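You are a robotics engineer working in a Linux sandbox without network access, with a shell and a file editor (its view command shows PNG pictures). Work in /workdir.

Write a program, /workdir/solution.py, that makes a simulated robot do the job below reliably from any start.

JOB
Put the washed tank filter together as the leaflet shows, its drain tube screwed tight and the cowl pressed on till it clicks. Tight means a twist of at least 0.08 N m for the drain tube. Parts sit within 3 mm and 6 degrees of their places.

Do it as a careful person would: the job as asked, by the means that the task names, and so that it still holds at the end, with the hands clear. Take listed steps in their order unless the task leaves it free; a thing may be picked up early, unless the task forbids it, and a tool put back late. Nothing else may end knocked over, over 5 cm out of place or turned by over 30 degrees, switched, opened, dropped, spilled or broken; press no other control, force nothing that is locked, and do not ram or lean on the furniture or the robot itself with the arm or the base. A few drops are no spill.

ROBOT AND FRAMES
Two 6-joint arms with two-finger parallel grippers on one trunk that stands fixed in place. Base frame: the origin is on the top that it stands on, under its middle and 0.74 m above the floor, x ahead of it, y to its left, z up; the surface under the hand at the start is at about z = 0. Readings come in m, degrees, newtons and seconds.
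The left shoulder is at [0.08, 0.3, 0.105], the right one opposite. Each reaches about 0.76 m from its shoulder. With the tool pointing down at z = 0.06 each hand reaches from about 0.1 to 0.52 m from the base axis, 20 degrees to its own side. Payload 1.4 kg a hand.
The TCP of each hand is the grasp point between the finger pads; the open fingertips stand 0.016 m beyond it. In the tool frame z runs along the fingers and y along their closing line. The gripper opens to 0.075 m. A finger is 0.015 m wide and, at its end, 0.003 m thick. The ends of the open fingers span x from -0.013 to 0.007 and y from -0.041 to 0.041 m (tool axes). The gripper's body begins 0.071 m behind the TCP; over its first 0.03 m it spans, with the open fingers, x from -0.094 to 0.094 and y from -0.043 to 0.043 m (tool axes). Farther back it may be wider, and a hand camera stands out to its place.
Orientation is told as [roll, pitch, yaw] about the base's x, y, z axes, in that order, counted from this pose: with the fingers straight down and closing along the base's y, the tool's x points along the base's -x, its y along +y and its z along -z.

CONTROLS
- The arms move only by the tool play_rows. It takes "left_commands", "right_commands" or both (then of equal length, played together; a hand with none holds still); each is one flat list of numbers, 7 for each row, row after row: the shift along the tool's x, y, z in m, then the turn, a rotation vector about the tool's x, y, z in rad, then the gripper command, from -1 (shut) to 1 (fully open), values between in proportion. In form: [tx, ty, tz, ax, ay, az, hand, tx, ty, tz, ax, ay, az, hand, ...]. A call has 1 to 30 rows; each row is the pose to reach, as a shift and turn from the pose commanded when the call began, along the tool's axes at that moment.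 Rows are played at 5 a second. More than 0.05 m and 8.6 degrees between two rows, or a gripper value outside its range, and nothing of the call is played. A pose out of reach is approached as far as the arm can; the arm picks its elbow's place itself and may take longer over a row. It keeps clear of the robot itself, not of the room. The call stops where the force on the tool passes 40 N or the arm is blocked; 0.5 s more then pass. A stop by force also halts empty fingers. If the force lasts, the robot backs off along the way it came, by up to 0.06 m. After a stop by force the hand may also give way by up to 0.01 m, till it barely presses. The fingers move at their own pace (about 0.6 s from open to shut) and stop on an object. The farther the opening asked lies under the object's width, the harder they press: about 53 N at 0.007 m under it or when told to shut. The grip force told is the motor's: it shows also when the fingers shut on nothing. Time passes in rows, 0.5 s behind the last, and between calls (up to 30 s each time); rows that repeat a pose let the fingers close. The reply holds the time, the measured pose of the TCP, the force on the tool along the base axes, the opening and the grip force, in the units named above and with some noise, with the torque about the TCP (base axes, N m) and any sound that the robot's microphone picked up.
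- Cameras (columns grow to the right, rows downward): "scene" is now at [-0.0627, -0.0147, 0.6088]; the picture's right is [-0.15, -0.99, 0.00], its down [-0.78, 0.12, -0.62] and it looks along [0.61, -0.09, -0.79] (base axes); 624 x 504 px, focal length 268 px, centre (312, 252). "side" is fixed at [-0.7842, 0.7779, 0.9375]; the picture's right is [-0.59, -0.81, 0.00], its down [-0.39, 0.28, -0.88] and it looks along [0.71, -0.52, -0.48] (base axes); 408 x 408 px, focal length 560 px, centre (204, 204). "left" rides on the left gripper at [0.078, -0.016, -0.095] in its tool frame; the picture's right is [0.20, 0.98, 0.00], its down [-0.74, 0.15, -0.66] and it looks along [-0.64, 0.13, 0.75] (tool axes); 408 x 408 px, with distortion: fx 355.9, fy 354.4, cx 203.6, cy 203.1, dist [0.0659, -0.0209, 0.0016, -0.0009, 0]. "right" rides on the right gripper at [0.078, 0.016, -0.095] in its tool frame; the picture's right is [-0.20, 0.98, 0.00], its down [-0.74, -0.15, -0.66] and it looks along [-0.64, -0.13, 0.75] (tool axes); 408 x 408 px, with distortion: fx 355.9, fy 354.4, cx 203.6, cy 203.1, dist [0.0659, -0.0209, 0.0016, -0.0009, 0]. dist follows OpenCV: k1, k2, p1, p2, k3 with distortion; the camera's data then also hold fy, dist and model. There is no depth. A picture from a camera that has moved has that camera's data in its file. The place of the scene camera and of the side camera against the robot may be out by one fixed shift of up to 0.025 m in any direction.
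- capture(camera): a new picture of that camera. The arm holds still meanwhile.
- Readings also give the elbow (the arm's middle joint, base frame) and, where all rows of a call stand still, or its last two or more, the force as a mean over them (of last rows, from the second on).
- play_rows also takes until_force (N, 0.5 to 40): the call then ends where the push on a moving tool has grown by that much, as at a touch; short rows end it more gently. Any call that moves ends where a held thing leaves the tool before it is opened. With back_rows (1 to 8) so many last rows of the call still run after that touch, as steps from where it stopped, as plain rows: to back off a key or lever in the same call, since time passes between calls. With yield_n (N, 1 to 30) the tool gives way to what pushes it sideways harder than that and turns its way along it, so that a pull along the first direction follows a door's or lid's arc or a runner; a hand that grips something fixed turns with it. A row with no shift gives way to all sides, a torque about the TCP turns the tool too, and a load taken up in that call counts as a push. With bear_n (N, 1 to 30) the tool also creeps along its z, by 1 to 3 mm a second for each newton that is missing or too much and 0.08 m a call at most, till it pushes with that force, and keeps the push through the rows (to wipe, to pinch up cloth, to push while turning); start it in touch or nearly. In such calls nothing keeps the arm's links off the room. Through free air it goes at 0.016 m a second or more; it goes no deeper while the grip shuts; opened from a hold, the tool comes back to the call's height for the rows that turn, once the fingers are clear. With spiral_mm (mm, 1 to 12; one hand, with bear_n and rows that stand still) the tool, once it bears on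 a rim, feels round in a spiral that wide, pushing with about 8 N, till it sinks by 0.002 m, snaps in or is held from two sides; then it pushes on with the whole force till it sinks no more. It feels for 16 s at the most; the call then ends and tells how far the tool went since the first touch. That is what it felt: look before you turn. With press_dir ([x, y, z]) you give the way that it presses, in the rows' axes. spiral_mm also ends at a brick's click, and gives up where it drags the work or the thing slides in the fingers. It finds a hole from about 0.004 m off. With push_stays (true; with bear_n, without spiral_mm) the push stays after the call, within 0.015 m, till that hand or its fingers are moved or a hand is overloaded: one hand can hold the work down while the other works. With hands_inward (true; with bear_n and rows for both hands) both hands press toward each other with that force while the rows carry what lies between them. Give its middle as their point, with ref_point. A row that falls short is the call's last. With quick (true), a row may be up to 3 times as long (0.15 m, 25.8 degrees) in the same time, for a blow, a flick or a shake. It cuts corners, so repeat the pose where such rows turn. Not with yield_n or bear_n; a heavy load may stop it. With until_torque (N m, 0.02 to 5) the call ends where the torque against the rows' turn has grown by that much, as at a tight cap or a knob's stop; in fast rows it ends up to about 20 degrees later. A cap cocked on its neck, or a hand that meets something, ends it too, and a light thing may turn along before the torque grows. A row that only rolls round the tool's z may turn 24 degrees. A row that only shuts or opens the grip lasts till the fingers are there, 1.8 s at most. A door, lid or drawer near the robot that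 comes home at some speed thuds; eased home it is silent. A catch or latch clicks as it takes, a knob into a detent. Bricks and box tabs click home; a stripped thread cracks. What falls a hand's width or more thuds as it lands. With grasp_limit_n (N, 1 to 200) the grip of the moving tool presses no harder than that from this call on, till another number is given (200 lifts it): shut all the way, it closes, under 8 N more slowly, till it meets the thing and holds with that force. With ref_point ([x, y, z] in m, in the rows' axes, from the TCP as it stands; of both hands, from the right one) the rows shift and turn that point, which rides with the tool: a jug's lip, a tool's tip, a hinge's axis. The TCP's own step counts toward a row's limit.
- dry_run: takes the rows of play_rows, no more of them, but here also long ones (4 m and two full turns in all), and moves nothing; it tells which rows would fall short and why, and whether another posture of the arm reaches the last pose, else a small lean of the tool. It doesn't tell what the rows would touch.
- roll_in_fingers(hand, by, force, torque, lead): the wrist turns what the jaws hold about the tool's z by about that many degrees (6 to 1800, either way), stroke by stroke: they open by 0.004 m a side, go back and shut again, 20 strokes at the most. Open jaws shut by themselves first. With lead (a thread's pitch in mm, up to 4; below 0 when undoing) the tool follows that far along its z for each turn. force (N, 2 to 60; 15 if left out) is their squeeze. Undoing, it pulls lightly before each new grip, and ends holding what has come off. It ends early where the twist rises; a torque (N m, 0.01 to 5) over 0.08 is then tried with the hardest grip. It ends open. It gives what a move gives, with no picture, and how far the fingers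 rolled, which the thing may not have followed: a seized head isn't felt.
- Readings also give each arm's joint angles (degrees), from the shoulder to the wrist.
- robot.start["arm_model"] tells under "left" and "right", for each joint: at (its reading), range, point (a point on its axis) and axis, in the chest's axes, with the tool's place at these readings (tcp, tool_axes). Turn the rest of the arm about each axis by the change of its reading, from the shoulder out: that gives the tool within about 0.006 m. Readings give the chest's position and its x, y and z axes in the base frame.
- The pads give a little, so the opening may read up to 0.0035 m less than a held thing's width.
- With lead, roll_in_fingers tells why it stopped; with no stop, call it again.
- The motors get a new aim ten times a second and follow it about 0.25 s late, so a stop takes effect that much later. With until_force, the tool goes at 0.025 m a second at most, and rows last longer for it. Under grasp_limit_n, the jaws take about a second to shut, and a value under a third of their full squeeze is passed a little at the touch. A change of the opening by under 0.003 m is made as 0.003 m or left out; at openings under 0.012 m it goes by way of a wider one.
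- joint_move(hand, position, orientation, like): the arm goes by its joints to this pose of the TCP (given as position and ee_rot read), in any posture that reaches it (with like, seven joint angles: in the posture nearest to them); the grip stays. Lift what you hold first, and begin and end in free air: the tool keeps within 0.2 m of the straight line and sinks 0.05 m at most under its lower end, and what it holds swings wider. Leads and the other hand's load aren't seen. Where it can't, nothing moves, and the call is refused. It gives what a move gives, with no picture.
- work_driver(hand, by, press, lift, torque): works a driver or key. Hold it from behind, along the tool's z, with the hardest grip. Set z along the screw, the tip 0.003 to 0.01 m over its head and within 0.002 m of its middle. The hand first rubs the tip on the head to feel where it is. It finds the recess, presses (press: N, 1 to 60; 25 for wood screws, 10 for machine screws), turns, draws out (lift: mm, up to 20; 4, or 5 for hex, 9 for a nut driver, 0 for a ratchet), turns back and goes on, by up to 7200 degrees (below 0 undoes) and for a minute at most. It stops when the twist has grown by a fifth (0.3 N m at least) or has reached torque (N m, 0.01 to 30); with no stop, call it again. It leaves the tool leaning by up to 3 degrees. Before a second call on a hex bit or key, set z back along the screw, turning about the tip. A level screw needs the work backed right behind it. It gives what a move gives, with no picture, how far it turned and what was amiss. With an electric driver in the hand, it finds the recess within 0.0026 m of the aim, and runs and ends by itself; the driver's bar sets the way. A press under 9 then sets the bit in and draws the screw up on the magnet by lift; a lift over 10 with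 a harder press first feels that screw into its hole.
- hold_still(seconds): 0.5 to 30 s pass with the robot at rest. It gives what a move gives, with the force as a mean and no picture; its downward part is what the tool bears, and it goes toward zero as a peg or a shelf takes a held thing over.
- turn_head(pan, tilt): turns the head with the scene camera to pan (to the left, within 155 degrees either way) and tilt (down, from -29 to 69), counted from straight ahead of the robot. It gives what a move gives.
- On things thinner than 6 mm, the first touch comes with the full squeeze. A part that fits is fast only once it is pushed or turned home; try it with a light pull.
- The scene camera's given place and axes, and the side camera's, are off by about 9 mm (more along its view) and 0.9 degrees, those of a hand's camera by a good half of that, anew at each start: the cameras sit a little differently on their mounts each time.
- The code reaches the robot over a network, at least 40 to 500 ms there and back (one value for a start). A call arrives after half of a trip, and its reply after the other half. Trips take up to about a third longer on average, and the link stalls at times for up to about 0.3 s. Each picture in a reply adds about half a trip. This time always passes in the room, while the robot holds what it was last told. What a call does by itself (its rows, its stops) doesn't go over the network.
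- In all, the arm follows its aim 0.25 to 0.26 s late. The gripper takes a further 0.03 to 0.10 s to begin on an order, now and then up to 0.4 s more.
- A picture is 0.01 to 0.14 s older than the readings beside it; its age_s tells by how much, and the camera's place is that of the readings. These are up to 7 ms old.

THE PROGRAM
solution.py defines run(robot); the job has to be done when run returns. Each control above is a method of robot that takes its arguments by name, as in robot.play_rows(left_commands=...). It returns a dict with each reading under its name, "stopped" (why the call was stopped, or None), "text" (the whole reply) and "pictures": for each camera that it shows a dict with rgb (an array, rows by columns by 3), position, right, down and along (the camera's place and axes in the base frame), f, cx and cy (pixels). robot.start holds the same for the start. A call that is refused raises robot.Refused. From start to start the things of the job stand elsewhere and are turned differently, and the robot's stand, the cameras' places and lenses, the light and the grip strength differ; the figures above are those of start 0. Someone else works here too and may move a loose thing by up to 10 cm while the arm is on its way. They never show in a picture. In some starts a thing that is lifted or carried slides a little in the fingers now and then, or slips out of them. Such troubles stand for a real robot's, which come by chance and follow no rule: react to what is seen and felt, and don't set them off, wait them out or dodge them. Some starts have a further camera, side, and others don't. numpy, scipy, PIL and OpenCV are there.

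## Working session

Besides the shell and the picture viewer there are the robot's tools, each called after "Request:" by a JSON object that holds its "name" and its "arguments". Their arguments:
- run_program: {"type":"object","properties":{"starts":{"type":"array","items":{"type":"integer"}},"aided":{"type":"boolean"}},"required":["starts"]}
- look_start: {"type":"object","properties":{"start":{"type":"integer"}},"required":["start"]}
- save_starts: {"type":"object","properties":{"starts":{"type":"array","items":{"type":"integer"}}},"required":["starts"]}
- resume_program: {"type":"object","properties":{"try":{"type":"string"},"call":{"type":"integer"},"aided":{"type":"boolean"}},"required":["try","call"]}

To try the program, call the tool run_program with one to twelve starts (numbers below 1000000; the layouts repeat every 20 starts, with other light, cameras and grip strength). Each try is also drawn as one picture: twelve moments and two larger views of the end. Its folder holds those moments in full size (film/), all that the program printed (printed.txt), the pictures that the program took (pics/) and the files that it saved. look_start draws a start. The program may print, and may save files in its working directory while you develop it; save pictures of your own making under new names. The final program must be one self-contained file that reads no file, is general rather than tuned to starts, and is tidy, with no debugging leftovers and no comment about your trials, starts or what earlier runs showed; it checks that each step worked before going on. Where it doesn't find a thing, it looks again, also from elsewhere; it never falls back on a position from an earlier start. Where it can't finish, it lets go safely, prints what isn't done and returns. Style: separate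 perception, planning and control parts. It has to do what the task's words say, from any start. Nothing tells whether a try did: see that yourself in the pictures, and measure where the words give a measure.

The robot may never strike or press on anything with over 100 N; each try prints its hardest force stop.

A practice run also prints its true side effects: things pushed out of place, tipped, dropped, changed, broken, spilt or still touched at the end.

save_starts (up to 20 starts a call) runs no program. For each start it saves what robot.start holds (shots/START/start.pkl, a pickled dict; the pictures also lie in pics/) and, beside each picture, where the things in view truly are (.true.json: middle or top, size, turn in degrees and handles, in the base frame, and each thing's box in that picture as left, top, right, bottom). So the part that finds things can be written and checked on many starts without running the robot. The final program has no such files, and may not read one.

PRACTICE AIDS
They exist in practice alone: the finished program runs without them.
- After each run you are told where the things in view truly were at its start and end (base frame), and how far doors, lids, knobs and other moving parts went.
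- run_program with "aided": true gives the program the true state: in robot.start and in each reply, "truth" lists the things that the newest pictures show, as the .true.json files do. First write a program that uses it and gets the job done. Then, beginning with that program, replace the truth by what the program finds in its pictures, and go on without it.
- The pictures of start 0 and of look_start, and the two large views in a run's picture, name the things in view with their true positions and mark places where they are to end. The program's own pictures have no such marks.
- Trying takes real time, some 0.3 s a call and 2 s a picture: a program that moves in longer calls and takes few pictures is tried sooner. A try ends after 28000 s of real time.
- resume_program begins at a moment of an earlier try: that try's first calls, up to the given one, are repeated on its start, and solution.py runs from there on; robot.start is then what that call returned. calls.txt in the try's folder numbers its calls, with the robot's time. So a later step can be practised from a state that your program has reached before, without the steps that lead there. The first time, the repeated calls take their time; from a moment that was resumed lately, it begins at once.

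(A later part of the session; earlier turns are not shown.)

```bash
cd /workdir && cat src/1_geometry.py src/2_models.py
```

```text
"""Puts the tank filter together: seal, mesh filter, crumb basket, drain tube, cowl.

Perception fits edge models of the parts to the pictures and keeps one joint estimate of
where the parts, the cameras and the hands truly are. Planning picks a hand, a grasp and a
clear path. Control moves the soft arms by that estimate. The job strings the steps together
and checks each of them.
"""
import contextlib
import copy
import itertools
import re
from collections import namedtuple

import cv2
import numpy as np
from scipy.spatial.transform import Rotation

MM = 1e-3
DEG = np.pi / 180
HANDS = ("left", "right")
UP = np.array([0.0, 0.0, 1.0])
FINGERS_DOWN = np.diag([-1.0, 1.0, -1.0])
FINGERTIP = 16.6 * MM
FULL_GAP = 75 * MM


class StepFailed(Exception):
    """A step could not be done; the text says why."""


class ThingLost(Exception):
    """A thing can't be found anywhere."""


def other_hand(hand):
    return HANDS[1 - HANDS.index(hand)]


# ======================================================================================
# Geometry
# ======================================================================================

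def turn(rotvec):
    return Rotation.from_rotvec(rotvec).as_matrix()


def turn_of(matrix):
    return Rotation.from_matrix(matrix).as_rotvec()


def about(axis, angle):
    """Rotations about one coordinate axis, for one angle or an array of them."""
    angle = np.asarray(angle, float)
    i, j = (axis + 1) % 3, (axis + 2) % 3
    out = np.zeros(angle.shape + (3, 3))
    out[..., axis, axis] = 1
    out[..., i, i] = out[..., j, j] = np.cos(angle)
    out[..., j, i] = np.sin(angle)
    out[..., i, j] = -np.sin(angle)
    return out


def pose(position=(0, 0, 0), rotation=np.eye(3)):
    position, rotation = np.asarray(position, float), np.asarray(rotation, float)
    out = np.zeros(np.broadcast_shapes(position.shape[:-1], rotation.shape[:-2]) + (4, 4))
    out[..., :3, :3], out[..., :3, 3], out[..., 3, 3] = rotation, position, 1
    return out


def spun(angle):
    return pose(rotation=about(2, angle))


def inverse(frame):
    return np.linalg.inv(frame)


def apply(frame, points):
    points = np.asarray(points, float)
    moved = points @ np.swapaxes(frame[..., :3, :3], -1, -2)
    return moved + (frame[..., None, :3, 3] if points.ndim > 1 else frame[..., :3, 3])


def nudged(frame, change):
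    """A frame shifted, and turned about its own origin, along its parent's axes."""
    return pose(frame[..., :3, 3] + change[..., :3], turn(change[..., 3:]) @ frame[..., :3, :3])


def difference(frame, reference):
    """The change that nudges the reference onto the frame."""
    swing = turn_of(frame[..., :3, :3] @ np.swapaxes(reference[..., :3, :3], -1, -2))
    return np.concatenate([frame[..., :3, 3] - reference[..., :3, 3], swing], -1)


def shifted(frame, shift):
    return pose(frame[..., :3, 3] + shift, frame[..., :3, :3])


def raised(frame, height):
    return shifted(frame, UP * height)


def between(start, end, shares):
    return nudged(start, np.multiply.outer(shares, difference(end, start)))


def unit(vectors):
    return vectors / (np.linalg.norm(vectors, axis=-1, keepdims=True) + 1e-12)


def swing_onto(source, target):
    """The smallest rotation that takes one direction onto another."""
    normal = np.cross(source, target)
    return turn(unit(normal) * np.arctan2(np.linalg.norm(normal), source @ target))


def unspun(frame, like):
    """The frame of a round thing, spun about its own axis to be as near to another frame as can be."""
    return pose(frame[:3, 3], swing_onto(like[:3, 2], frame[:3, 2]) @ like[:3, :3])


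def lean_of(frame):
    return np.arccos(np.clip(frame[2, 2], -1, 1))


def spread(shift, swing, axes=np.eye(3)):
    """The covariance of a frame from its doubts (mm and degrees) along three axes."""
    root = np.kron(np.eye(2), axes) * np.r_[np.ones(3) * shift * MM, np.ones(3) * swing * DEG]
    return root @ root.T


class Kinematics:
    """Closed-form kinematics of one arm; both arms use the right arm's signs for their joints."""

    STIFFNESS = np.array([78, 78, 78, 20, 20, 20])

    def __init__(self, start, hand):
        model, used = start["arm_model"][hand], [0, 1, 3, 4, 5, 6]
        points = np.array(model["point"])[used] + start["chest position"]
        axes = unit(np.array(model["axis"])[used])
        at = np.radians(model["at"])[used]
        frame, rest = np.eye(4), []
        for point, axis, angle in zip(points, axes, np.radians([0, 0, 90, 90, 90, 0]) - at):
            rest.append(apply(frame, point))
            rotation = turn(axis * angle)
            frame = frame @ pose(point - rotation @ point, rotation)
        tcp = apply(frame, np.add(model["tcp"], start["chest position"]))
        wrist = np.array([rest[5][0], rest[5][1], rest[4][2]])
        forearm = rest[3] - rest[2]
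        self.base = np.array([rest[0][0], rest[0][1], rest[1][2]])
        self.offset = rest[1][0] - rest[0][0]
        self.upper = rest[2][2] - rest[1][2]
        self.fore = np.hypot(forearm[0], forearm[2])
        self.crook = np.arctan2(forearm[2], forearm[0])
        self.link = rest[3][2] - wrist[2]
        self.tool = FINGERS_DOWN @ (tcp - wrist)
        self.limits = np.radians(model["range"])[used]
        self.limits[0] = np.sort(self.limits[0] * np.sign(axes[0, 2]))
        self.limits[4] -= np.pi / 2

    def skeleton(self, joints):
        """Shoulder, elbow, forearm end and wrist."""
        joints = np.asarray(joints)
        pitch = np.cumsum(joints[..., 1:4], -1) - [0, self.crook, 0]
        lengths = [self.upper, self.fore, self.link]
        lead = np.zeros(joints.shape[:-1] + (1,))
        out = self.offset + np.concatenate([lead, np.cumsum(np.sin(pitch) * lengths, -1)], -1)
        high = np.concatenate([lead, np.cumsum(np.cos(pitch) * lengths, -1)], -1)
        return self.base + np.stack([out * np.cos(joints[..., :1]), out * np.sin(joints[..., :1]), high], -1)

    def forward(self, joints):
        joints = np.asarray(joints)
        rotation = (about(2, joints[..., 0]) @ about(1, joints[..., 1:4].sum(-1) - np.pi) @ FINGERS_DOWN
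                    @ about(0, joints[..., 4]) @ about(2, joints[..., 5]))
        return pose(self.skeleton(joints)[..., 3, :] + rotation @ self.tool, rotation)

    def solve(self, frames):
        """Joint angles for tool poses, and how far (rad) they stay from the arm's limits."""
        rotation = frames[..., :3, :3]
        wrist = frames[..., :3, 3] - rotation @ self.tool - self.base
        yaw = np.arctan2(wrist[..., 1], wrist[..., 0])
        behind = np.abs(yaw) > 125 * DEG
        yaw = np.where(behind, yaw - np.pi * np.sign(yaw), yaw)
        local = about(2, -yaw) @ rotation
        pitch = np.arctan2(local[..., 0, 2], local[..., 2, 2])
        pitch = np.where(pitch < -np.pi / 6, pitch + 2 * np.pi, pitch)
        side = -np.arcsin(np.clip(local[..., 1, 2], -1, 1))
        roll = np.arctan2(local[..., 1, 0], local[..., 1, 1])
        out = np.hypot(wrist[..., 0], wrist[..., 1]) * np.where(behind, -1, 1)
        out = out - self.offset - self.link * np.sin(pitch)
        high = wrist[..., 2] - self.link * np.cos(pitch)
        cosine = (out ** 2 + high ** 2 - self.upper ** 2 - self.fore ** 2) / (2 * self.upper * self.fore)
        bend = np.arccos(np.clip(cosine, -1, 1))
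        shoulder = np.arctan2(out, high) - np.arctan2(self.fore * np.sin(bend), self.upper + self.fore * np.cos(bend))
        elbow = bend + self.crook
        joints = np.stack([yaw, shoulder, elbow, pitch - shoulder - elbow, side, roll], -1)
        return joints, np.where(np.abs(cosine) < 1, self.margin(joints), -1.0)

    def loaded(self, joints, force):
        """The aims with which the soft arm bears down with this force where it is held at rows of joint angles."""
        tips = self.forward(joints[:, None] + 1e-6 * np.eye(7, 6, -1))[..., 2, :] @ [0, 0, FINGERTIP, 1]
        return joints - force * (tips[:, 1:] - tips[:, :1]) / 1e-6 / self.STIFFNESS

    def margin(self, joints):
        free = np.minimum(joints - self.limits[:, 0], self.limits[:, 1] - joints).min(-1)
        return np.minimum(free, joints[..., 2] - self.crook - 10 * DEG)


# ======================================================================================
# Models of the parts and of the robot's body (sizes in mm)
# ======================================================================================

PLAIN, RED, YELLOW, BLUE, BLACK, GREY, STEEL = range(7)


class Outline(namedtuple("Outline", "points along outward rim tint")):
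    """Points on a model's edges; rim marks those on its silhouette."""

    @classmethod
    def of(cls, points, along, outward, rim, tint):
        count = len(points)
        return cls(points, np.broadcast_to(along, (count, 3)), np.broadcast_to(outward, (count, 3)),
                   np.broadcast_to(rim, count), np.full(count, tint))

    @classmethod
    def joined(cls, outlines):
        return cls(*map(np.concatenate, zip(*outlines)))

    def take(self, which):
        return Outline(*(field[which] for field in self))

    def thinned(self, most):
        return self.take(slice(None, None, len(self.points) // most + 1))


def box_distance(beyond):
    """Signed distance from a box, given how far points lie beyond each pair of its faces."""
    return np.sqrt(sum(np.maximum(b, 0) ** 2 for b in beyond)) + np.minimum(np.maximum.reduce(beyond), 0)


class Turned:
    """A body of revolution: corners (radius, height) counter-clockwise; faint ones leave no clear edge."""

    def __init__(self, corners, tint=PLAIN, faint=(), at=(0, 0, 0)):
        self.corners, self.tint, self.faint, self.at = np.array(corners) * MM, tint, faint, np.array(at) * MM
        self.sides = np.roll(self.corners, -1, 0) - self.corners
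        self.normals = unit(self.sides[:, ::-1] * [1, -1])
        self.drums = [(max(r, r + dr), z, z + dz) for (r, z), (dr, dz) in zip(self.corners, self.sides) if dz > 0]

    def moved_to(self, point):
        twin = copy.copy(self)
        twin.at = point
        return twin

    def skin(self):
        """Points on the outside."""
        ring = about(2, np.arange(12) * 30 * DEG)[:, :, 0]
        return self.at + np.concatenate([ring * r + UP * z for r, low, high in self.drums
                                         for z in np.linspace(low, high, int((high - low) / 0.02) + 2)])

    def distance(self, points):
        points = points - self.at
        radius, height = np.hypot(points[..., 0], points[..., 1]), points[..., 2]
        return np.minimum.reduce([box_distance([radius - r, np.maximum(low - height, height - high)])
                                  for r, low, high in self.drums])

    def hides(self, eye, points):
        """Which points lie behind the body as seen from the eye."""
        rays, eye = points - eye, eye - self.at
        a, b, c = rays[:, 0] ** 2 + rays[:, 1] ** 2, rays[:, :2] @ eye[:2], eye[:2] @ eye[:2]
        hidden = np.zeros(len(rays), bool)
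        for (r, z), (dr, dz) in zip(self.corners, self.sides):
            if dz == 0:
                t = (z - eye[2]) / (rays[:, 2] + 1e-12)
                radius = np.sqrt(np.abs(a * t * t + 2 * b * t + c))
                hidden |= (t > 0) & (t < 0.995) & ((radius - r) * (radius - r - dr) < 0)
                continue
            slope, level = dr / dz * rays[:, 2], r + dr / dz * (eye[2] - z)
            square, half = a - slope ** 2 + 1e-15, b - level * slope
            gap = half ** 2 - square * (c - level ** 2)
            for sign in (-1, 1):
                t = (sign * np.sqrt(np.abs(gap)) - half) / square
                share = (eye[2] + t * rays[:, 2] - z) / dz
                hidden |= (gap > 0) & (t > 0) & (t < 0.995) & (share >= 0) & (share <= 1)
        return hidden

    def outline(self, eye, step):
        eye, pieces = eye - self.at, []
        for i, (r, z) in enumerate(self.corners):
            before, after = self.normals[i - 1], self.normals[i]
            if r > 0 and i not in self.faint:
                spokes = about(2, np.linspace(0, 2 * np.pi, max(12, int(2 * np.pi * r / step)), endpoint=False))
                points = spokes @ [r, 0, z]
                faces = [spokes @ [n[0], 0, n[1]] for n in (before, after)]
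                first, second = (((eye - points) * face).sum(1) > 0 for face in faces)
                convex = before[0] * after[1] > before[1] * after[0]
                ring = Outline.of(points + self.at, spokes[:, :, 1], unit(sum(faces)), first != second, self.tint)
                pieces.append(ring.take(first | second if convex else first & second))
            count = int(np.linalg.norm(self.sides[i]) / step)
            cosine = (after[0] * r - after[1] * (eye[2] - z)) / (after[0] * np.hypot(*eye[:2]) + 1e-12)
            if after[0] > 0.3 and count and abs(cosine) < 1:
                flank = [r, z] + np.outer((np.arange(count) + 0.5) / count, self.sides[i])
                for spoke in about(2, np.arctan2(eye[1], eye[0]) + np.arccos(cosine) * np.array([-1, 1])):
                    plane = spoke[:, ::2].T
                    pieces.append(Outline.of(flank @ plane + self.at, unit(self.sides[i]) @ plane,
                                             after @ plane, True, self.tint))
        return Outline.joined(pieces)


class Slab:
    """A square plate: corners (half width, height) of its edge, from the bottom up."""

    def __init__(self, corners, tint=PLAIN):
        self.corners, self.tint = np.array(corners) * MM, tint
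        self.half, self.top = self.corners.max(0)

    def distance(self, points):
        return box_distance([np.abs(points[..., 0]) - self.half, np.abs(points[..., 1]) - self.half,
                             points[..., 2] - self.top])

    def hides(self, eye, points):
        return np.zeros(len(points), bool)

    def outline(self, eye, step):
        pieces, run = [], np.arange(5 * MM - self.half, self.half - 5 * MM, 1.5 * step)
        for side in about(2, np.arange(4) * 90 * DEG):
            rise = np.arctan2(eye[2] - self.corners[:, 1], eye @ side[:, 0] - self.corners[:, 0])
            half, height = self.corners[rise.argmax()]
            outward = side @ [np.sin(rise.max()), 0, -np.cos(rise.max())]
            pieces.append(Outline.of(side @ [half, 0, height] + np.outer(run, side[:, 1]), side[:, 1],
                                     outward, True, self.tint))
        return Outline.joined(pieces)


class Fingers:
    """The silhouette of the open fingers in their own hand's camera, in the tool frame."""

    CORNERS = np.array([[6.1, 24.4, -52], [5.8, 7.5, -10.9], [5.6, 2.7, 16.8], [5, 0, 16.4],
                        [-5.4, 0, 16.4], [-18.1, 0, 2.35], [-53.7, 2.5, -37]]) * MM
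    OUTWARD = unit(np.array([[1, 1, 0], [1, 1, 0], [1, 0, 1], [0, -1, 1], [-1, -1, 1], [-1, -1, 1]]))

    def __init__(self, gap):
        self.gap = gap

    def hides(self, eye, points):
        return np.zeros(len(points), bool)

    def outline(self, eye, step):
        pieces = []
        for mirror in np.array([[1, 1, 1], [1, -1, 1]]):
            corners = (self.CORNERS + [0, self.gap / 2, 0]) * mirror
            for start, side, outward in zip(corners, np.diff(corners, axis=0), self.OUTWARD * mirror):
                count = int(np.linalg.norm(side) / step) + 1
                points = start + np.outer((np.arange(count) + 0.5) / count, side)
                pieces.append(Outline.of(points, unit(side), outward, True, BLACK))
        return Outline.joined(pieces)


class Thing:
    """A rigid thing made of shapes."""

    def __init__(self, *shapes):
        self.shapes = shapes

    def distance(self, points):
        return np.minimum.reduce([shape.distance(points) for shape in self.shapes])

    def hides(self, eye, points):
        return np.logical_or.reduce([shape.hides(eye, points) for shape in self.shapes])

    def outline(self, eye, step):
        """The edges that the thing does not hide itself."""
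        outline = Outline.joined([shape.outline(eye, step) for shape in self.shapes])
        return outline.take(~self.hides(eye, outline.points + 0.1 * MM * outline.outward))


class Part(Thing):
    """A round loose part; its frame lies in the middle of its bottom face."""

    def __init__(self, shape, lying_slope):
        super().__init__(shape)
        self.radius, self.height = shape.corners.max(0)
        self.skin, self.lying_slope = shape.skin(), lying_slope * DEG


PARTS = {
    "seal": Part(Turned([(17, 0), (29, 0), (29, 10), (17, 10)], RED), 0),
    "basket": Part(Turned([(11, 0), (24.3, 0), (24.3, 41), (29, 41), (29, 51), (22.6, 51), (20.7, 49.4),
                           (20.7, 3), (11, 3)], YELLOW, faint=(0, 2, 7)), 6.5),
    "cowl": Part(Turned([(0, 0), (17, 0), (17, 19.7), (11.1, 26), (0, 26)], BLACK), 0),
    "mesh": Part(Turned([(17, 0), (29, 0), (29, 70), (25.4, 70), (25.4, 3), (17, 3)], STEEL, faint=(0, 4, 5)), 0),
    "tube": Part(Turned([(0, 0), (10, 0), (10, 95), (15, 99.1), (15, 127), (9.8, 127), (9.8, 137.7), (8.5, 138.45),
                         (7.6, 138.45), (0, 138.45)], GREY, faint=(2, 5, 7)), 2.9),
}
BOARD = Slab([(99.5, 0), (99.8, 1.6), (100, 7), (98.5, 8.2)], BLUE)
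HOLDER = Turned([(11.5, 8), (16, 8), (16, 28), (11.5, 28)], faint=(0, 1), at=(58, 62, 0))
PLATE = Slab([(64.5, 0), (65, 1), (65, 9), (64, 10)])
WALL = Turned([(30.7, 10), (36, 10), (36, 28), (32.1, 28), (30.7, 25.5)], faint=(0,))
BOSS = Turned([(10.6, 10), (15.7, 10), (15.7, 28), (11.8, 28), (10.6, 26.3)], YELLOW, faint=(0,))
THINGS = {"board": Thing(BOARD, HOLDER), "sump": Thing(PLATE, WALL, BOSS), **PARTS}

# The heights over the table between which a part's foot can come to rest on the stack: in its place, and on the rim above.
STACK_HEIGHTS = {"seal": (10, 28), "mesh": (20, 28), "basket": (50, 91), "tube": (14, 54), "cowl": (140, 153)}

CAMERA_MOUNTS = {"left": pose([0.078, -0.016, -0.0945], turn([-0.5989, -0.4883, 1.3038])),
                 "right": pose([0.078, 0.016, -0.0945], turn([-0.5147, -0.6318, 1.6902]))}
TABLE_MIDDLE, TABLE_SPAN = np.array([0.32, 0, 0]), np.array([0.31, 0.5, 0])
HEAD_POST = np.array([[0, 0, 0.03], [-0.02, 0, 0.2], [-0.05, 0, 0.4], [-0.07, 0, 0.6]])


def gripper_blocks(hand, gap):
    """The gripper as convex blocks of 8 corners in the tool frame: the fingers', then the body's and the camera's."""
    def block(*sections):
        return [[x, y, z] for z, xs, ys in sections for x in xs for y in ys]

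    finger = [(16.6, -5.4, 2.8), (2.4, -18.1, 5.2), (-10.9, -31, 7.5), (-37, -58, 18.2), (-50, -94, 26), (-65, -94, 29)]
    inner, side = gap / 2 / MM, np.sign(CAMERA_MOUNTS[hand][1, 3])
    fingers = [block(*[(z, (far, 6), (sign * inner, sign * (inner + thick))) for z, far, thick in pair])
               for sign in (-1, 1) for pair in zip(finger, finger[1:])]
    body = [block((-64, (-94, 7), (-52, 52)), (-100, (-94, 7), (-52, 52))),
            block((-100, (-76, -12), (-32, 32)), (-150, (-76, -12), (-32, 32))),
            block((-105, (-12, 70), (0, side * 30)), (-125, (-12, 70), (0, side * 30))),
            block((-89, (70, 104), (0, side * 36)), (-123, (70, 104), (0, side * 36)))]
    return np.array(fingers) * MM, np.array(body) * MM


def arm_balls(arm, joints):
    """Middles and radii of balls that cover an arm from its foot to its wrist."""
    bones = arm.skeleton(joints)
    foot = np.broadcast_to(arm.base * [1, 1, 0.3], bones[..., :1, :].shape)
    shares = np.linspace(0, 1, 5, endpoint=False)[:, None]
    links = [bones[..., i, None, :] * (1 - shares) + bones[..., i + 1, None, :] * shares for i in (0, 1)]
    radii = np.r_[55, 55, 45, 42, 42, 45, 55, 45, 40, 40, 40, 45, 45] * MM
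    return np.concatenate([foot, *links, bones[..., 2:, :]], -2), radii
```

```bash
cd /workdir && sed -n 1,330p src/3_perception.py
```

```text
# ======================================================================================
# Perception: fitting a model to a picture
# ======================================================================================

def ramp(values, low, high):
    return np.clip((values - low) / (high - low), 0, 1)


def sample(image, pixels):
    """Interpolated image values at an array of pixels with two leading axes; zero outside."""
    return cv2.remap(image, np.ascontiguousarray(pixels, np.float32), None, cv2.INTER_LINEAR)


class Picture:
    """One camera picture with its lens, its colour classes and the directions of its edges."""

    def __init__(self, camera, data):
        self.camera = camera
        axes = Rotation.from_matrix(np.column_stack([data["right"], data["down"], data["along"]]))
        self.told = pose(data["position"], axes.as_matrix())
        self.focal = np.array([data["f"], data.get("fy", data["f"])])
        self.centre = np.array([data["cx"], data["cy"]])
        self.lens = list(data.get("dist", [0] * 5))
        self.rgb = cv2.GaussianBlur(self._balanced(np.asarray(data["rgb"], np.float32)), (0, 0), 0.6)
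        self.size = np.array(self.rgb.shape[1::-1])
        self.tints = self._tints()
        self.grain = self._grain()
        self.free = np.ones(self.rgb.shape[:2], np.float32)

    @staticmethod
    def _balanced(rgb):
        """The picture scaled so that the pale table and paper come out neutral, at 1."""
        pixels = rgb[::4, ::4].reshape(-1, 3)
        pale = pixels[pixels.min(1) >= np.percentile(pixels.min(1), 85)]
        white = np.median(pale, 0)
        return rgb / np.clip(white, max(0.75 * white.max(), 110), None)

    def _tints(self):
        red, green, blue = np.moveaxis(self.rgb, -1, 0)
        light = self.rgb.max(-1)
        scale = light + 0.08
        chroma = light - self.rgb.min(-1)
        cool = (blue - red) / scale
        dusky = ramp(cool, -0.18, 0.02) * ramp(light, 0.9, 0.7)
        return {RED: ramp((red - green) / (light + 0.02), 0.25, 0.45) * ramp((green - blue) / scale, 0.25, 0.15),
                YELLOW: ramp((np.minimum(red, green) - blue) / scale, 0.18, 0.36),
                BLUE: ramp(cool, 0.3, 0.55),
                BLACK: ramp(light, 0.5, 0.3) * ramp(chroma, 0.22, 0.12),
                GREY: ramp(chroma / scale, 0.55, 0.35) * np.maximum(dusky, ramp(cool, 0.03, 0.08)),
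                STEEL: ramp(cool, -0.4, -0.2)}

    def _grain(self):
        """Per pixel the cosine and sine of twice the edge's normal, shrunk where the edge is weak."""
        shade = np.sqrt(self.rgb + 0.02)
        dx, dy = (cv2.Scharr(shade, cv2.CV_32F, *order) / 32 for order in ((1, 0), (0, 1)))
        xx, yy, xy = (dx * dx).sum(-1), (dy * dy).sum(-1), (dx * dy).sum(-1)
        return np.dstack([xx - yy, 2 * xy]) / (xx + yy + 0.012 ** 2)[..., None]

    def project(self, points):
        """Pixels of points in the camera's frame; those behind it land far outside."""
        depth = np.maximum(points[..., 2], 1 * MM)
        x, y = points[..., 0] / depth, points[..., 1] / depth
        k1, k2, p1, p2, k3 = self.lens
        square = np.minimum(x * x + y * y, 1.5)
        gain = 1 + square * (k1 + square * (k2 + square * k3))
        bent = [x * gain + p2 * square + np.clip(2 * x * (p1 * y + p2 * x), -0.1, 0.1),
                y * gain + p1 * square + np.clip(2 * y * (p1 * y + p2 * x), -0.1, 0.1)]
        return np.stack(bent, -1) * self.focal + self.centre

    def draw(self, outline, frames):
        """Pixels of an outline at one or many poses, and its outward normals there."""
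        pixels = self.project(apply(frames, outline.points))
        along = unit(self.project(apply(frames, outline.points + 0.1 * MM * outline.along)) - pixels)
        normals = along[..., ::-1] * [1, -1]
        outward = self.project(apply(frames, outline.points + 0.1 * MM * outline.outward)) - pixels
        return pixels, np.where((normals * outward).sum(-1, keepdims=True) < 0, -normals, normals)

    def cover(self, image, points, grow):
        """Blanks the convex hull of points (camera frame) in an image, grown by some pixels."""
        points = points[points[:, 2] > 10 * MM]
        if len(points) > 2:
            hull = cv2.convexHull(np.clip(self.project(points), -5000, 5000).round().astype(np.int32))
            cv2.fillConvexPoly(image, hull, 0)
            cv2.polylines(image, [hull], True, 0, 2 * grow)

    def tint_at(self, outline, pixels, blur=0):
        """For pixels of shape (many, points, 2): how much each has the colour of its outline point."""
        values = np.zeros(pixels.shape[:2], np.float32)
        for tint in set(outline.tint) - {PLAIN}:
            image = cv2.GaussianBlur(self.tints[tint], (0, 0), blur) if blur else self.tints[tint]
            values[:, outline.tint == tint] = sample(image, pixels[:, outline.tint == tint])
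        return values

    def agreement(self, pixels, normals, blur=0):
        """How well the picture's edges run across the normals, from -1 to 1."""
        grain = sample(cv2.GaussianBlur(self.grain, (0, 0), blur) if blur else self.grain, pixels)
        x, y = normals[..., 0], normals[..., 1]
        return grain[..., 0] * (x * x - y * y) + grain[..., 1] * 2 * x * y

    def rate(self, outline, frames, blur, free):
        """A rough score for many poses of an outline, forgiving of errors of about blur pixels."""
        pixels, normals = self.draw(outline, frames)
        probe = normals * (1 + blur)
        inside, outside = (self.tint_at(outline, pixels + side * probe, blur / 2) for side in (-1, 1))
        colour = outline.rim * (inside - 0.7 * outside)
        return (((1 + blur / 2) * self.agreement(pixels, normals, blur) + colour) * sample(free, pixels)).mean(1)

    def edges(self, outline, pixels, normals, reach):
        """The likeliest edge within reach of each pixel: its offset along the normal, and a weight."""
        offsets = np.arange(-reach - 1, reach + 1.1, 0.5)
        line = pixels + offsets[:, None, None] * normals
        beside = normals[:, ::-1] * [1.2, -1.2]
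        colours = sum(sample(self.rgb, line + side * beside) for side in (-1, 0, 1)) / 3
        strength = np.linalg.norm(colours[2:] - colours[:-2], axis=-1)
        tints = np.pad(self.tint_at(outline, line), ((2, 2), (0, 0)), "edge")
        fall = np.clip(tints[:-6] - tints[6:], 0, 1) * outline.rim
        before, middle, after = strength[:-2], strength[1:-1], strength[2:]
        offsets = offsets[2:-2, None]
        merit = ((middle >= before) & (middle > after) & (middle > 0.02)) * np.sqrt(middle) * (0.3 + fall[1:-1])
        merit = merit * np.exp(-0.5 * (offsets / (0.6 * reach)) ** 2)
        best = merit.argmax(0), np.arange(len(pixels))
        exact = offsets + 0.25 * (before - after) / np.minimum(before - 2 * middle + after, -1e-9)
        weight = (merit[best] > 0) * np.minimum(middle[best] / 0.08, 1)
        return np.where(weight > 0, exact[best], 0), weight * np.where(fall[1:-1][best] > 0.3, 1, min(1, 3 / reach) ** 2)


Sighting = namedtuple("Sighting", "frame root pull quality count surprise")


class Matcher:
    """Fits one thing to one picture; all frames are in the camera's frame, others may hide the thing."""

    FEWEST_POINTS = 14
    DRAWS = np.random.default_rng(0).standard_normal((2000, 6)) * 1.4

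    def __init__(self, picture, thing, others, free):
        self.picture, self.thing, self.others, self.free = picture, thing, others, free

    def outline(self, frame, others=()):
        eye = inverse(frame)[:3, 3]
        spacing = (4 if self.picture.camera in HANDS else 2) * np.linalg.norm(eye) / self.picture.focal[0]
        outline = self.thing.outline(eye, spacing)
        for other, place in others:
            inside = inverse(place)
            points = apply(inside @ frame, outline.points + 0.1 * MM * outline.outward)
            outline = outline.take(~other.hides(inside[:3, 3], points))
        return outline

    def in_view(self, outline, frame):
        pixels = self.picture.project(apply(frame, outline.points))
        framed = ((pixels > 4) & (pixels < self.picture.size - 5)).all(1)
        return outline.take(framed & (sample(self.free, pixels[None])[0] > 0.99) if framed.any() else framed)

    def slopes(self, outline, frame, normals):
        """How far each outline point moves along its normal (pixels) as the frame is nudged."""
        points = apply(frame, outline.points)
        moved = self.picture.project(points + 1e-6 * np.eye(3)[:, None]) - self.picture.project(points)
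        push = (moved * normals).sum(-1).T / 1e-6
        return np.c_[push, np.cross(points - frame[:3, 3], push)]

    def refine(self, frame, expected, cov, reach):
        """Pulls the outline onto the nearest edges. The seventh unknown is how much silhouettes bloom."""
        prior = np.pad(np.linalg.inv(cov), (0, 1))
        prior[6, 6] = 0.3 ** -2
        reaches = [r for r in (24, 16, 10, 7, 4.5) if r <= reach] + [3, 2.5, 2, 2]
        for count, reach in enumerate(reaches):
            if count % 3 == 0:
                outline = self.in_view(self.outline(frame, self.others), frame)
                if len(outline.points) < self.FEWEST_POINTS:
                    return None
            pixels, normals = self.picture.draw(outline, frame)
            offsets, weights = self.picture.edges(outline, pixels, normals, reach)
            slopes = np.c_[self.slopes(outline, frame, normals), outline.rim]
            weights = weights / (reach / 4) ** 2 / max(2, len(offsets) / 60)
            drawn_back = prior @ np.r_[difference(expected, frame), 0]
            step = np.zeros(7)
            for width in (reach / 2, reach / 3, reach / 4):
                weighted = slopes.T * weights / (1 + ((offsets - slopes @ step) / width) ** 2) ** 2
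                step = np.linalg.solve(weighted @ slopes + prior, weighted @ offsets + drawn_back)
            fitted, frame = frame, nudged(frame, step[:6])
        root, pull = self._evidence(weighted @ slopes + np.diag([0] * 6 + [prior[6, 6]]), weighted @ offsets)
        change = difference(frame, expected)
        return Sighting(frame, root, pull - root @ difference(frame, fitted), self.quality(outline, frame),
                        len(offsets), change @ prior[:6, :6] @ change)

    @staticmethod
    def _evidence(information, gradient):
        """The fit as six unit-noise equations root @ change = pull, none surer than the models are true."""
        share = information[:6, 6] / information[6, 6]
        gradient = gradient[:6] - share * gradient[6]
        information = information[:6, :6] - np.outer(share, information[6, :6])
        floor = np.r_[0.12 * MM, 0.12 * MM, 0.3 * MM, np.full(3, 0.15 * DEG)]
        values, vectors = np.linalg.eigh(information * np.outer(floor, floor))
        values = np.maximum(values, 1e-9)
        root = (vectors * np.sqrt(values / (1 + values))).T / floor
        return root, vectors.T @ (gradient * floor) / np.sqrt(values * (1 + values))

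    def quality(self, outline, frame):
        """Near 1 where the picture has an edge right on all the outline and the right colour inside it."""
        pixels, normals = self.picture.draw(outline, frame[None])
        offsets, weights = self.picture.edges(outline, pixels[0], normals[0], 2)
        hits = np.maximum(self.picture.agreement(pixels, normals)[0], 0) * (weights > 0) / (1 + (offsets / 1.0) ** 4)
        tinted = outline.rim & (outline.tint != PLAIN)
        wrong = 1 - self.picture.tint_at(outline, pixels - 2 * normals)[0, tinted]
        return np.average(hits, weights=0.5 + outline.rim) * ramp(wrong.sum() / (outline.rim.sum() + 10), 0.9, 0.4)

    def track(self, expected, cov):
        """The best fit near an expected pose, or None where too little of the thing is in view."""
        cov = cov + spread(0.1, 0.05)
        outline = self.outline(expected, self.others)
        shown = self.in_view(outline, expected)
        if len(shown.points) < self.FEWEST_POINTS:
            return None
        slopes = self.slopes(shown, expected, self.picture.draw(shown, expected)[1])
        doubt = np.sqrt(((slopes @ cov) * slopes).sum(1).mean())
        if len(shown.points) < min(10 * doubt, 50):
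            return None
        starts, reach = [expected], 3
        if doubt > 1:
            blur = np.clip(doubt / 6, 1, 4)
            draws = self.DRAWS[:int(100 * min(doubt, 20))]
            frames = nudged(expected, draws @ np.linalg.cholesky(cov).T)
            scores = self.picture.rate(outline.thinned(150), frames, blur, self.free)
            starts, reach = self.leaders(frames, scores * (1 - 0.004 * (draws ** 2).sum(1)), 3), min(2 * doubt, 5 * blur)
        return max(filter(None, (self.refine(start, expected, cov, reach) for start in starts)), key=self.merit, default=None)

    def reach(self, frame, spacing):
        """How many pixels a fit may have to go from a pose on a grid of this spacing."""
        return max(4, 2 * spacing * self.picture.focal[0] / frame[2, 3])

    def search(self, frames, spacing):
        """The likeliest few of many poses that lie about spacing apart."""
        pixels = self.picture.project(frames[:, :3, 3])
        frames = frames[((pixels > -20) & (pixels < self.picture.size + 20)).all(1)]
        if not len(frames):
            return []
        eyes = -np.einsum("nji,nj->ni", frames[:, :3, :3], frames[:, :3, 3])
        if isinstance(self.thing, Part):
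            spin = about(2, np.arctan2(eyes[:, 1], eyes[:, 0]))
            frames, eyes = frames @ pose(rotation=spin), np.einsum("nji,nj->ni", spin, eyes)
        blur = self.reach(np.median(frames, 0), spacing) / 4
        aspects, scores = np.round(unit(eyes) * 4) @ [1, 10, 100], np.zeros(len(frames))
        for aspect in np.unique(aspects):
            alike = np.flatnonzero(aspects == aspect)
            outline = self.outline(frames[alike[len(alike) // 2]])
            for most, share in ((16, 0.1), (90, 1)):
                for batch in np.array_split(alike, len(alike) // 5000 + 1):
                    scores[batch] = self.picture.rate(outline.thinned(most), frames[batch], blur, self.free)
                alike = alike[np.argsort(-scores[alike])]
                scores[alike[int(share * len(alike)) + 1:]] = -1
                alike = alike[:int(share * len(alike)) + 1]
        return self.leaders(frames, scores, 5)

    def leaders(self, frames, scores, count):
        """The best scoring poses that differ from each other in the picture."""
        frames, chosen = frames[np.argsort(-scores)[:300]], []
        marks = self.picture.project(apply(frames, [[0, 0, 0], [0, 0, 0.04]]))
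        while len(frames) and len(chosen) < count:
            chosen.append(frames[0])
            apart = np.abs(marks - marks[0]).max((1, 2)) > 4
            frames, marks = frames[apart], marks[apart]
        return chosen

    @staticmethod
    def merit(sighting):
        return sighting.quality * sighting.count ** 0.25 * (1 - 0.004 * sighting.surprise)


# ======================================================================================
# Perception: one estimate of the arms' errors, the cameras' mounts and the things' places
# ======================================================================================

class Filter:
    """An iterated Kalman filter over named blocks. A frame_of maps rows of states to frames."""

    def __init__(self):
        self.mean, self.cov, self.blocks = np.zeros(0), np.zeros((0, 0)), {}

    def put(self, name, mean, cov):
        if name not in self.blocks:
            self.blocks[name] = slice(len(self.mean), len(self.mean) + len(mean))
            self.mean, self.cov = np.pad(self.mean, (0, len(mean))), np.pad(self.cov, (0, len(mean)))
        block = self.blocks[name]
        self.cov[block, :] = self.cov[:, block] = 0
        self.mean[block], self.cov[block, block] = mean, cov

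    def get(self, name, states=None):
        return (self.mean if states is None else states)[..., self.blocks[name]]

    def loosen(self, name, cov):
        self.cov[self.blocks[name], self.blocks[name]] += cov

    def rewrite(self, name, mean, slope):
        """Replaces a block by a function of the state with this value and slope."""
        change = np.eye(len(self.mean))
        change[self.blocks[name]] = slope
        self.mean[self.blocks[name]], self.cov = mean, change @ self.cov @ change.T

    def fade(self, name, keep, sigma):
        block = self.blocks[name]
        self.rewrite(name, keep * self.mean[block], keep[:, None] * np.eye(len(self.mean))[block])
        self.loosen(name, np.diag((1 - keep ** 2) * sigma ** 2))

    def linearise(self, frame_of, mean=None):
        size = len(self.mean)
        frames = frame_of((self.mean if mean is None else mean) + 1e-6 * np.eye(size + 1, size, -1))
        return frames[0], difference(frames[1:], frames[0]).T / 1e-6

    def predict(self, frame_of):
        frame, slope = self.linearise(frame_of)
        return frame, slope @ self.cov @ slope.T

    def absorb(self, frame_of, sighting):
        mean = self.mean
        for _ in range(3):
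            frame, slope = self.linearise(frame_of, mean)
            slope = sighting.root @ slope
            gain = np.linalg.solve(slope @ self.cov @ slope.T + np.eye(6), slope @ self.cov).T
            miss = sighting.pull - sighting.root @ difference(frame, sighting.frame)
            mean = self.mean + gain @ (miss + slope @ (mean - self.mean))
        rest = np.eye(len(mean)) - gain @ slope
        self.mean, self.cov = mean, rest @ self.cov @ rest.T + gain @ gain.T


def read_pose(reply, hand):
    rotation = Rotation.from_euler("xyz", reply[hand + "_ee_rot"], degrees=True).as_matrix()
    return pose(reply[hand + "_position"], rotation @ FINGERS_DOWN)
```

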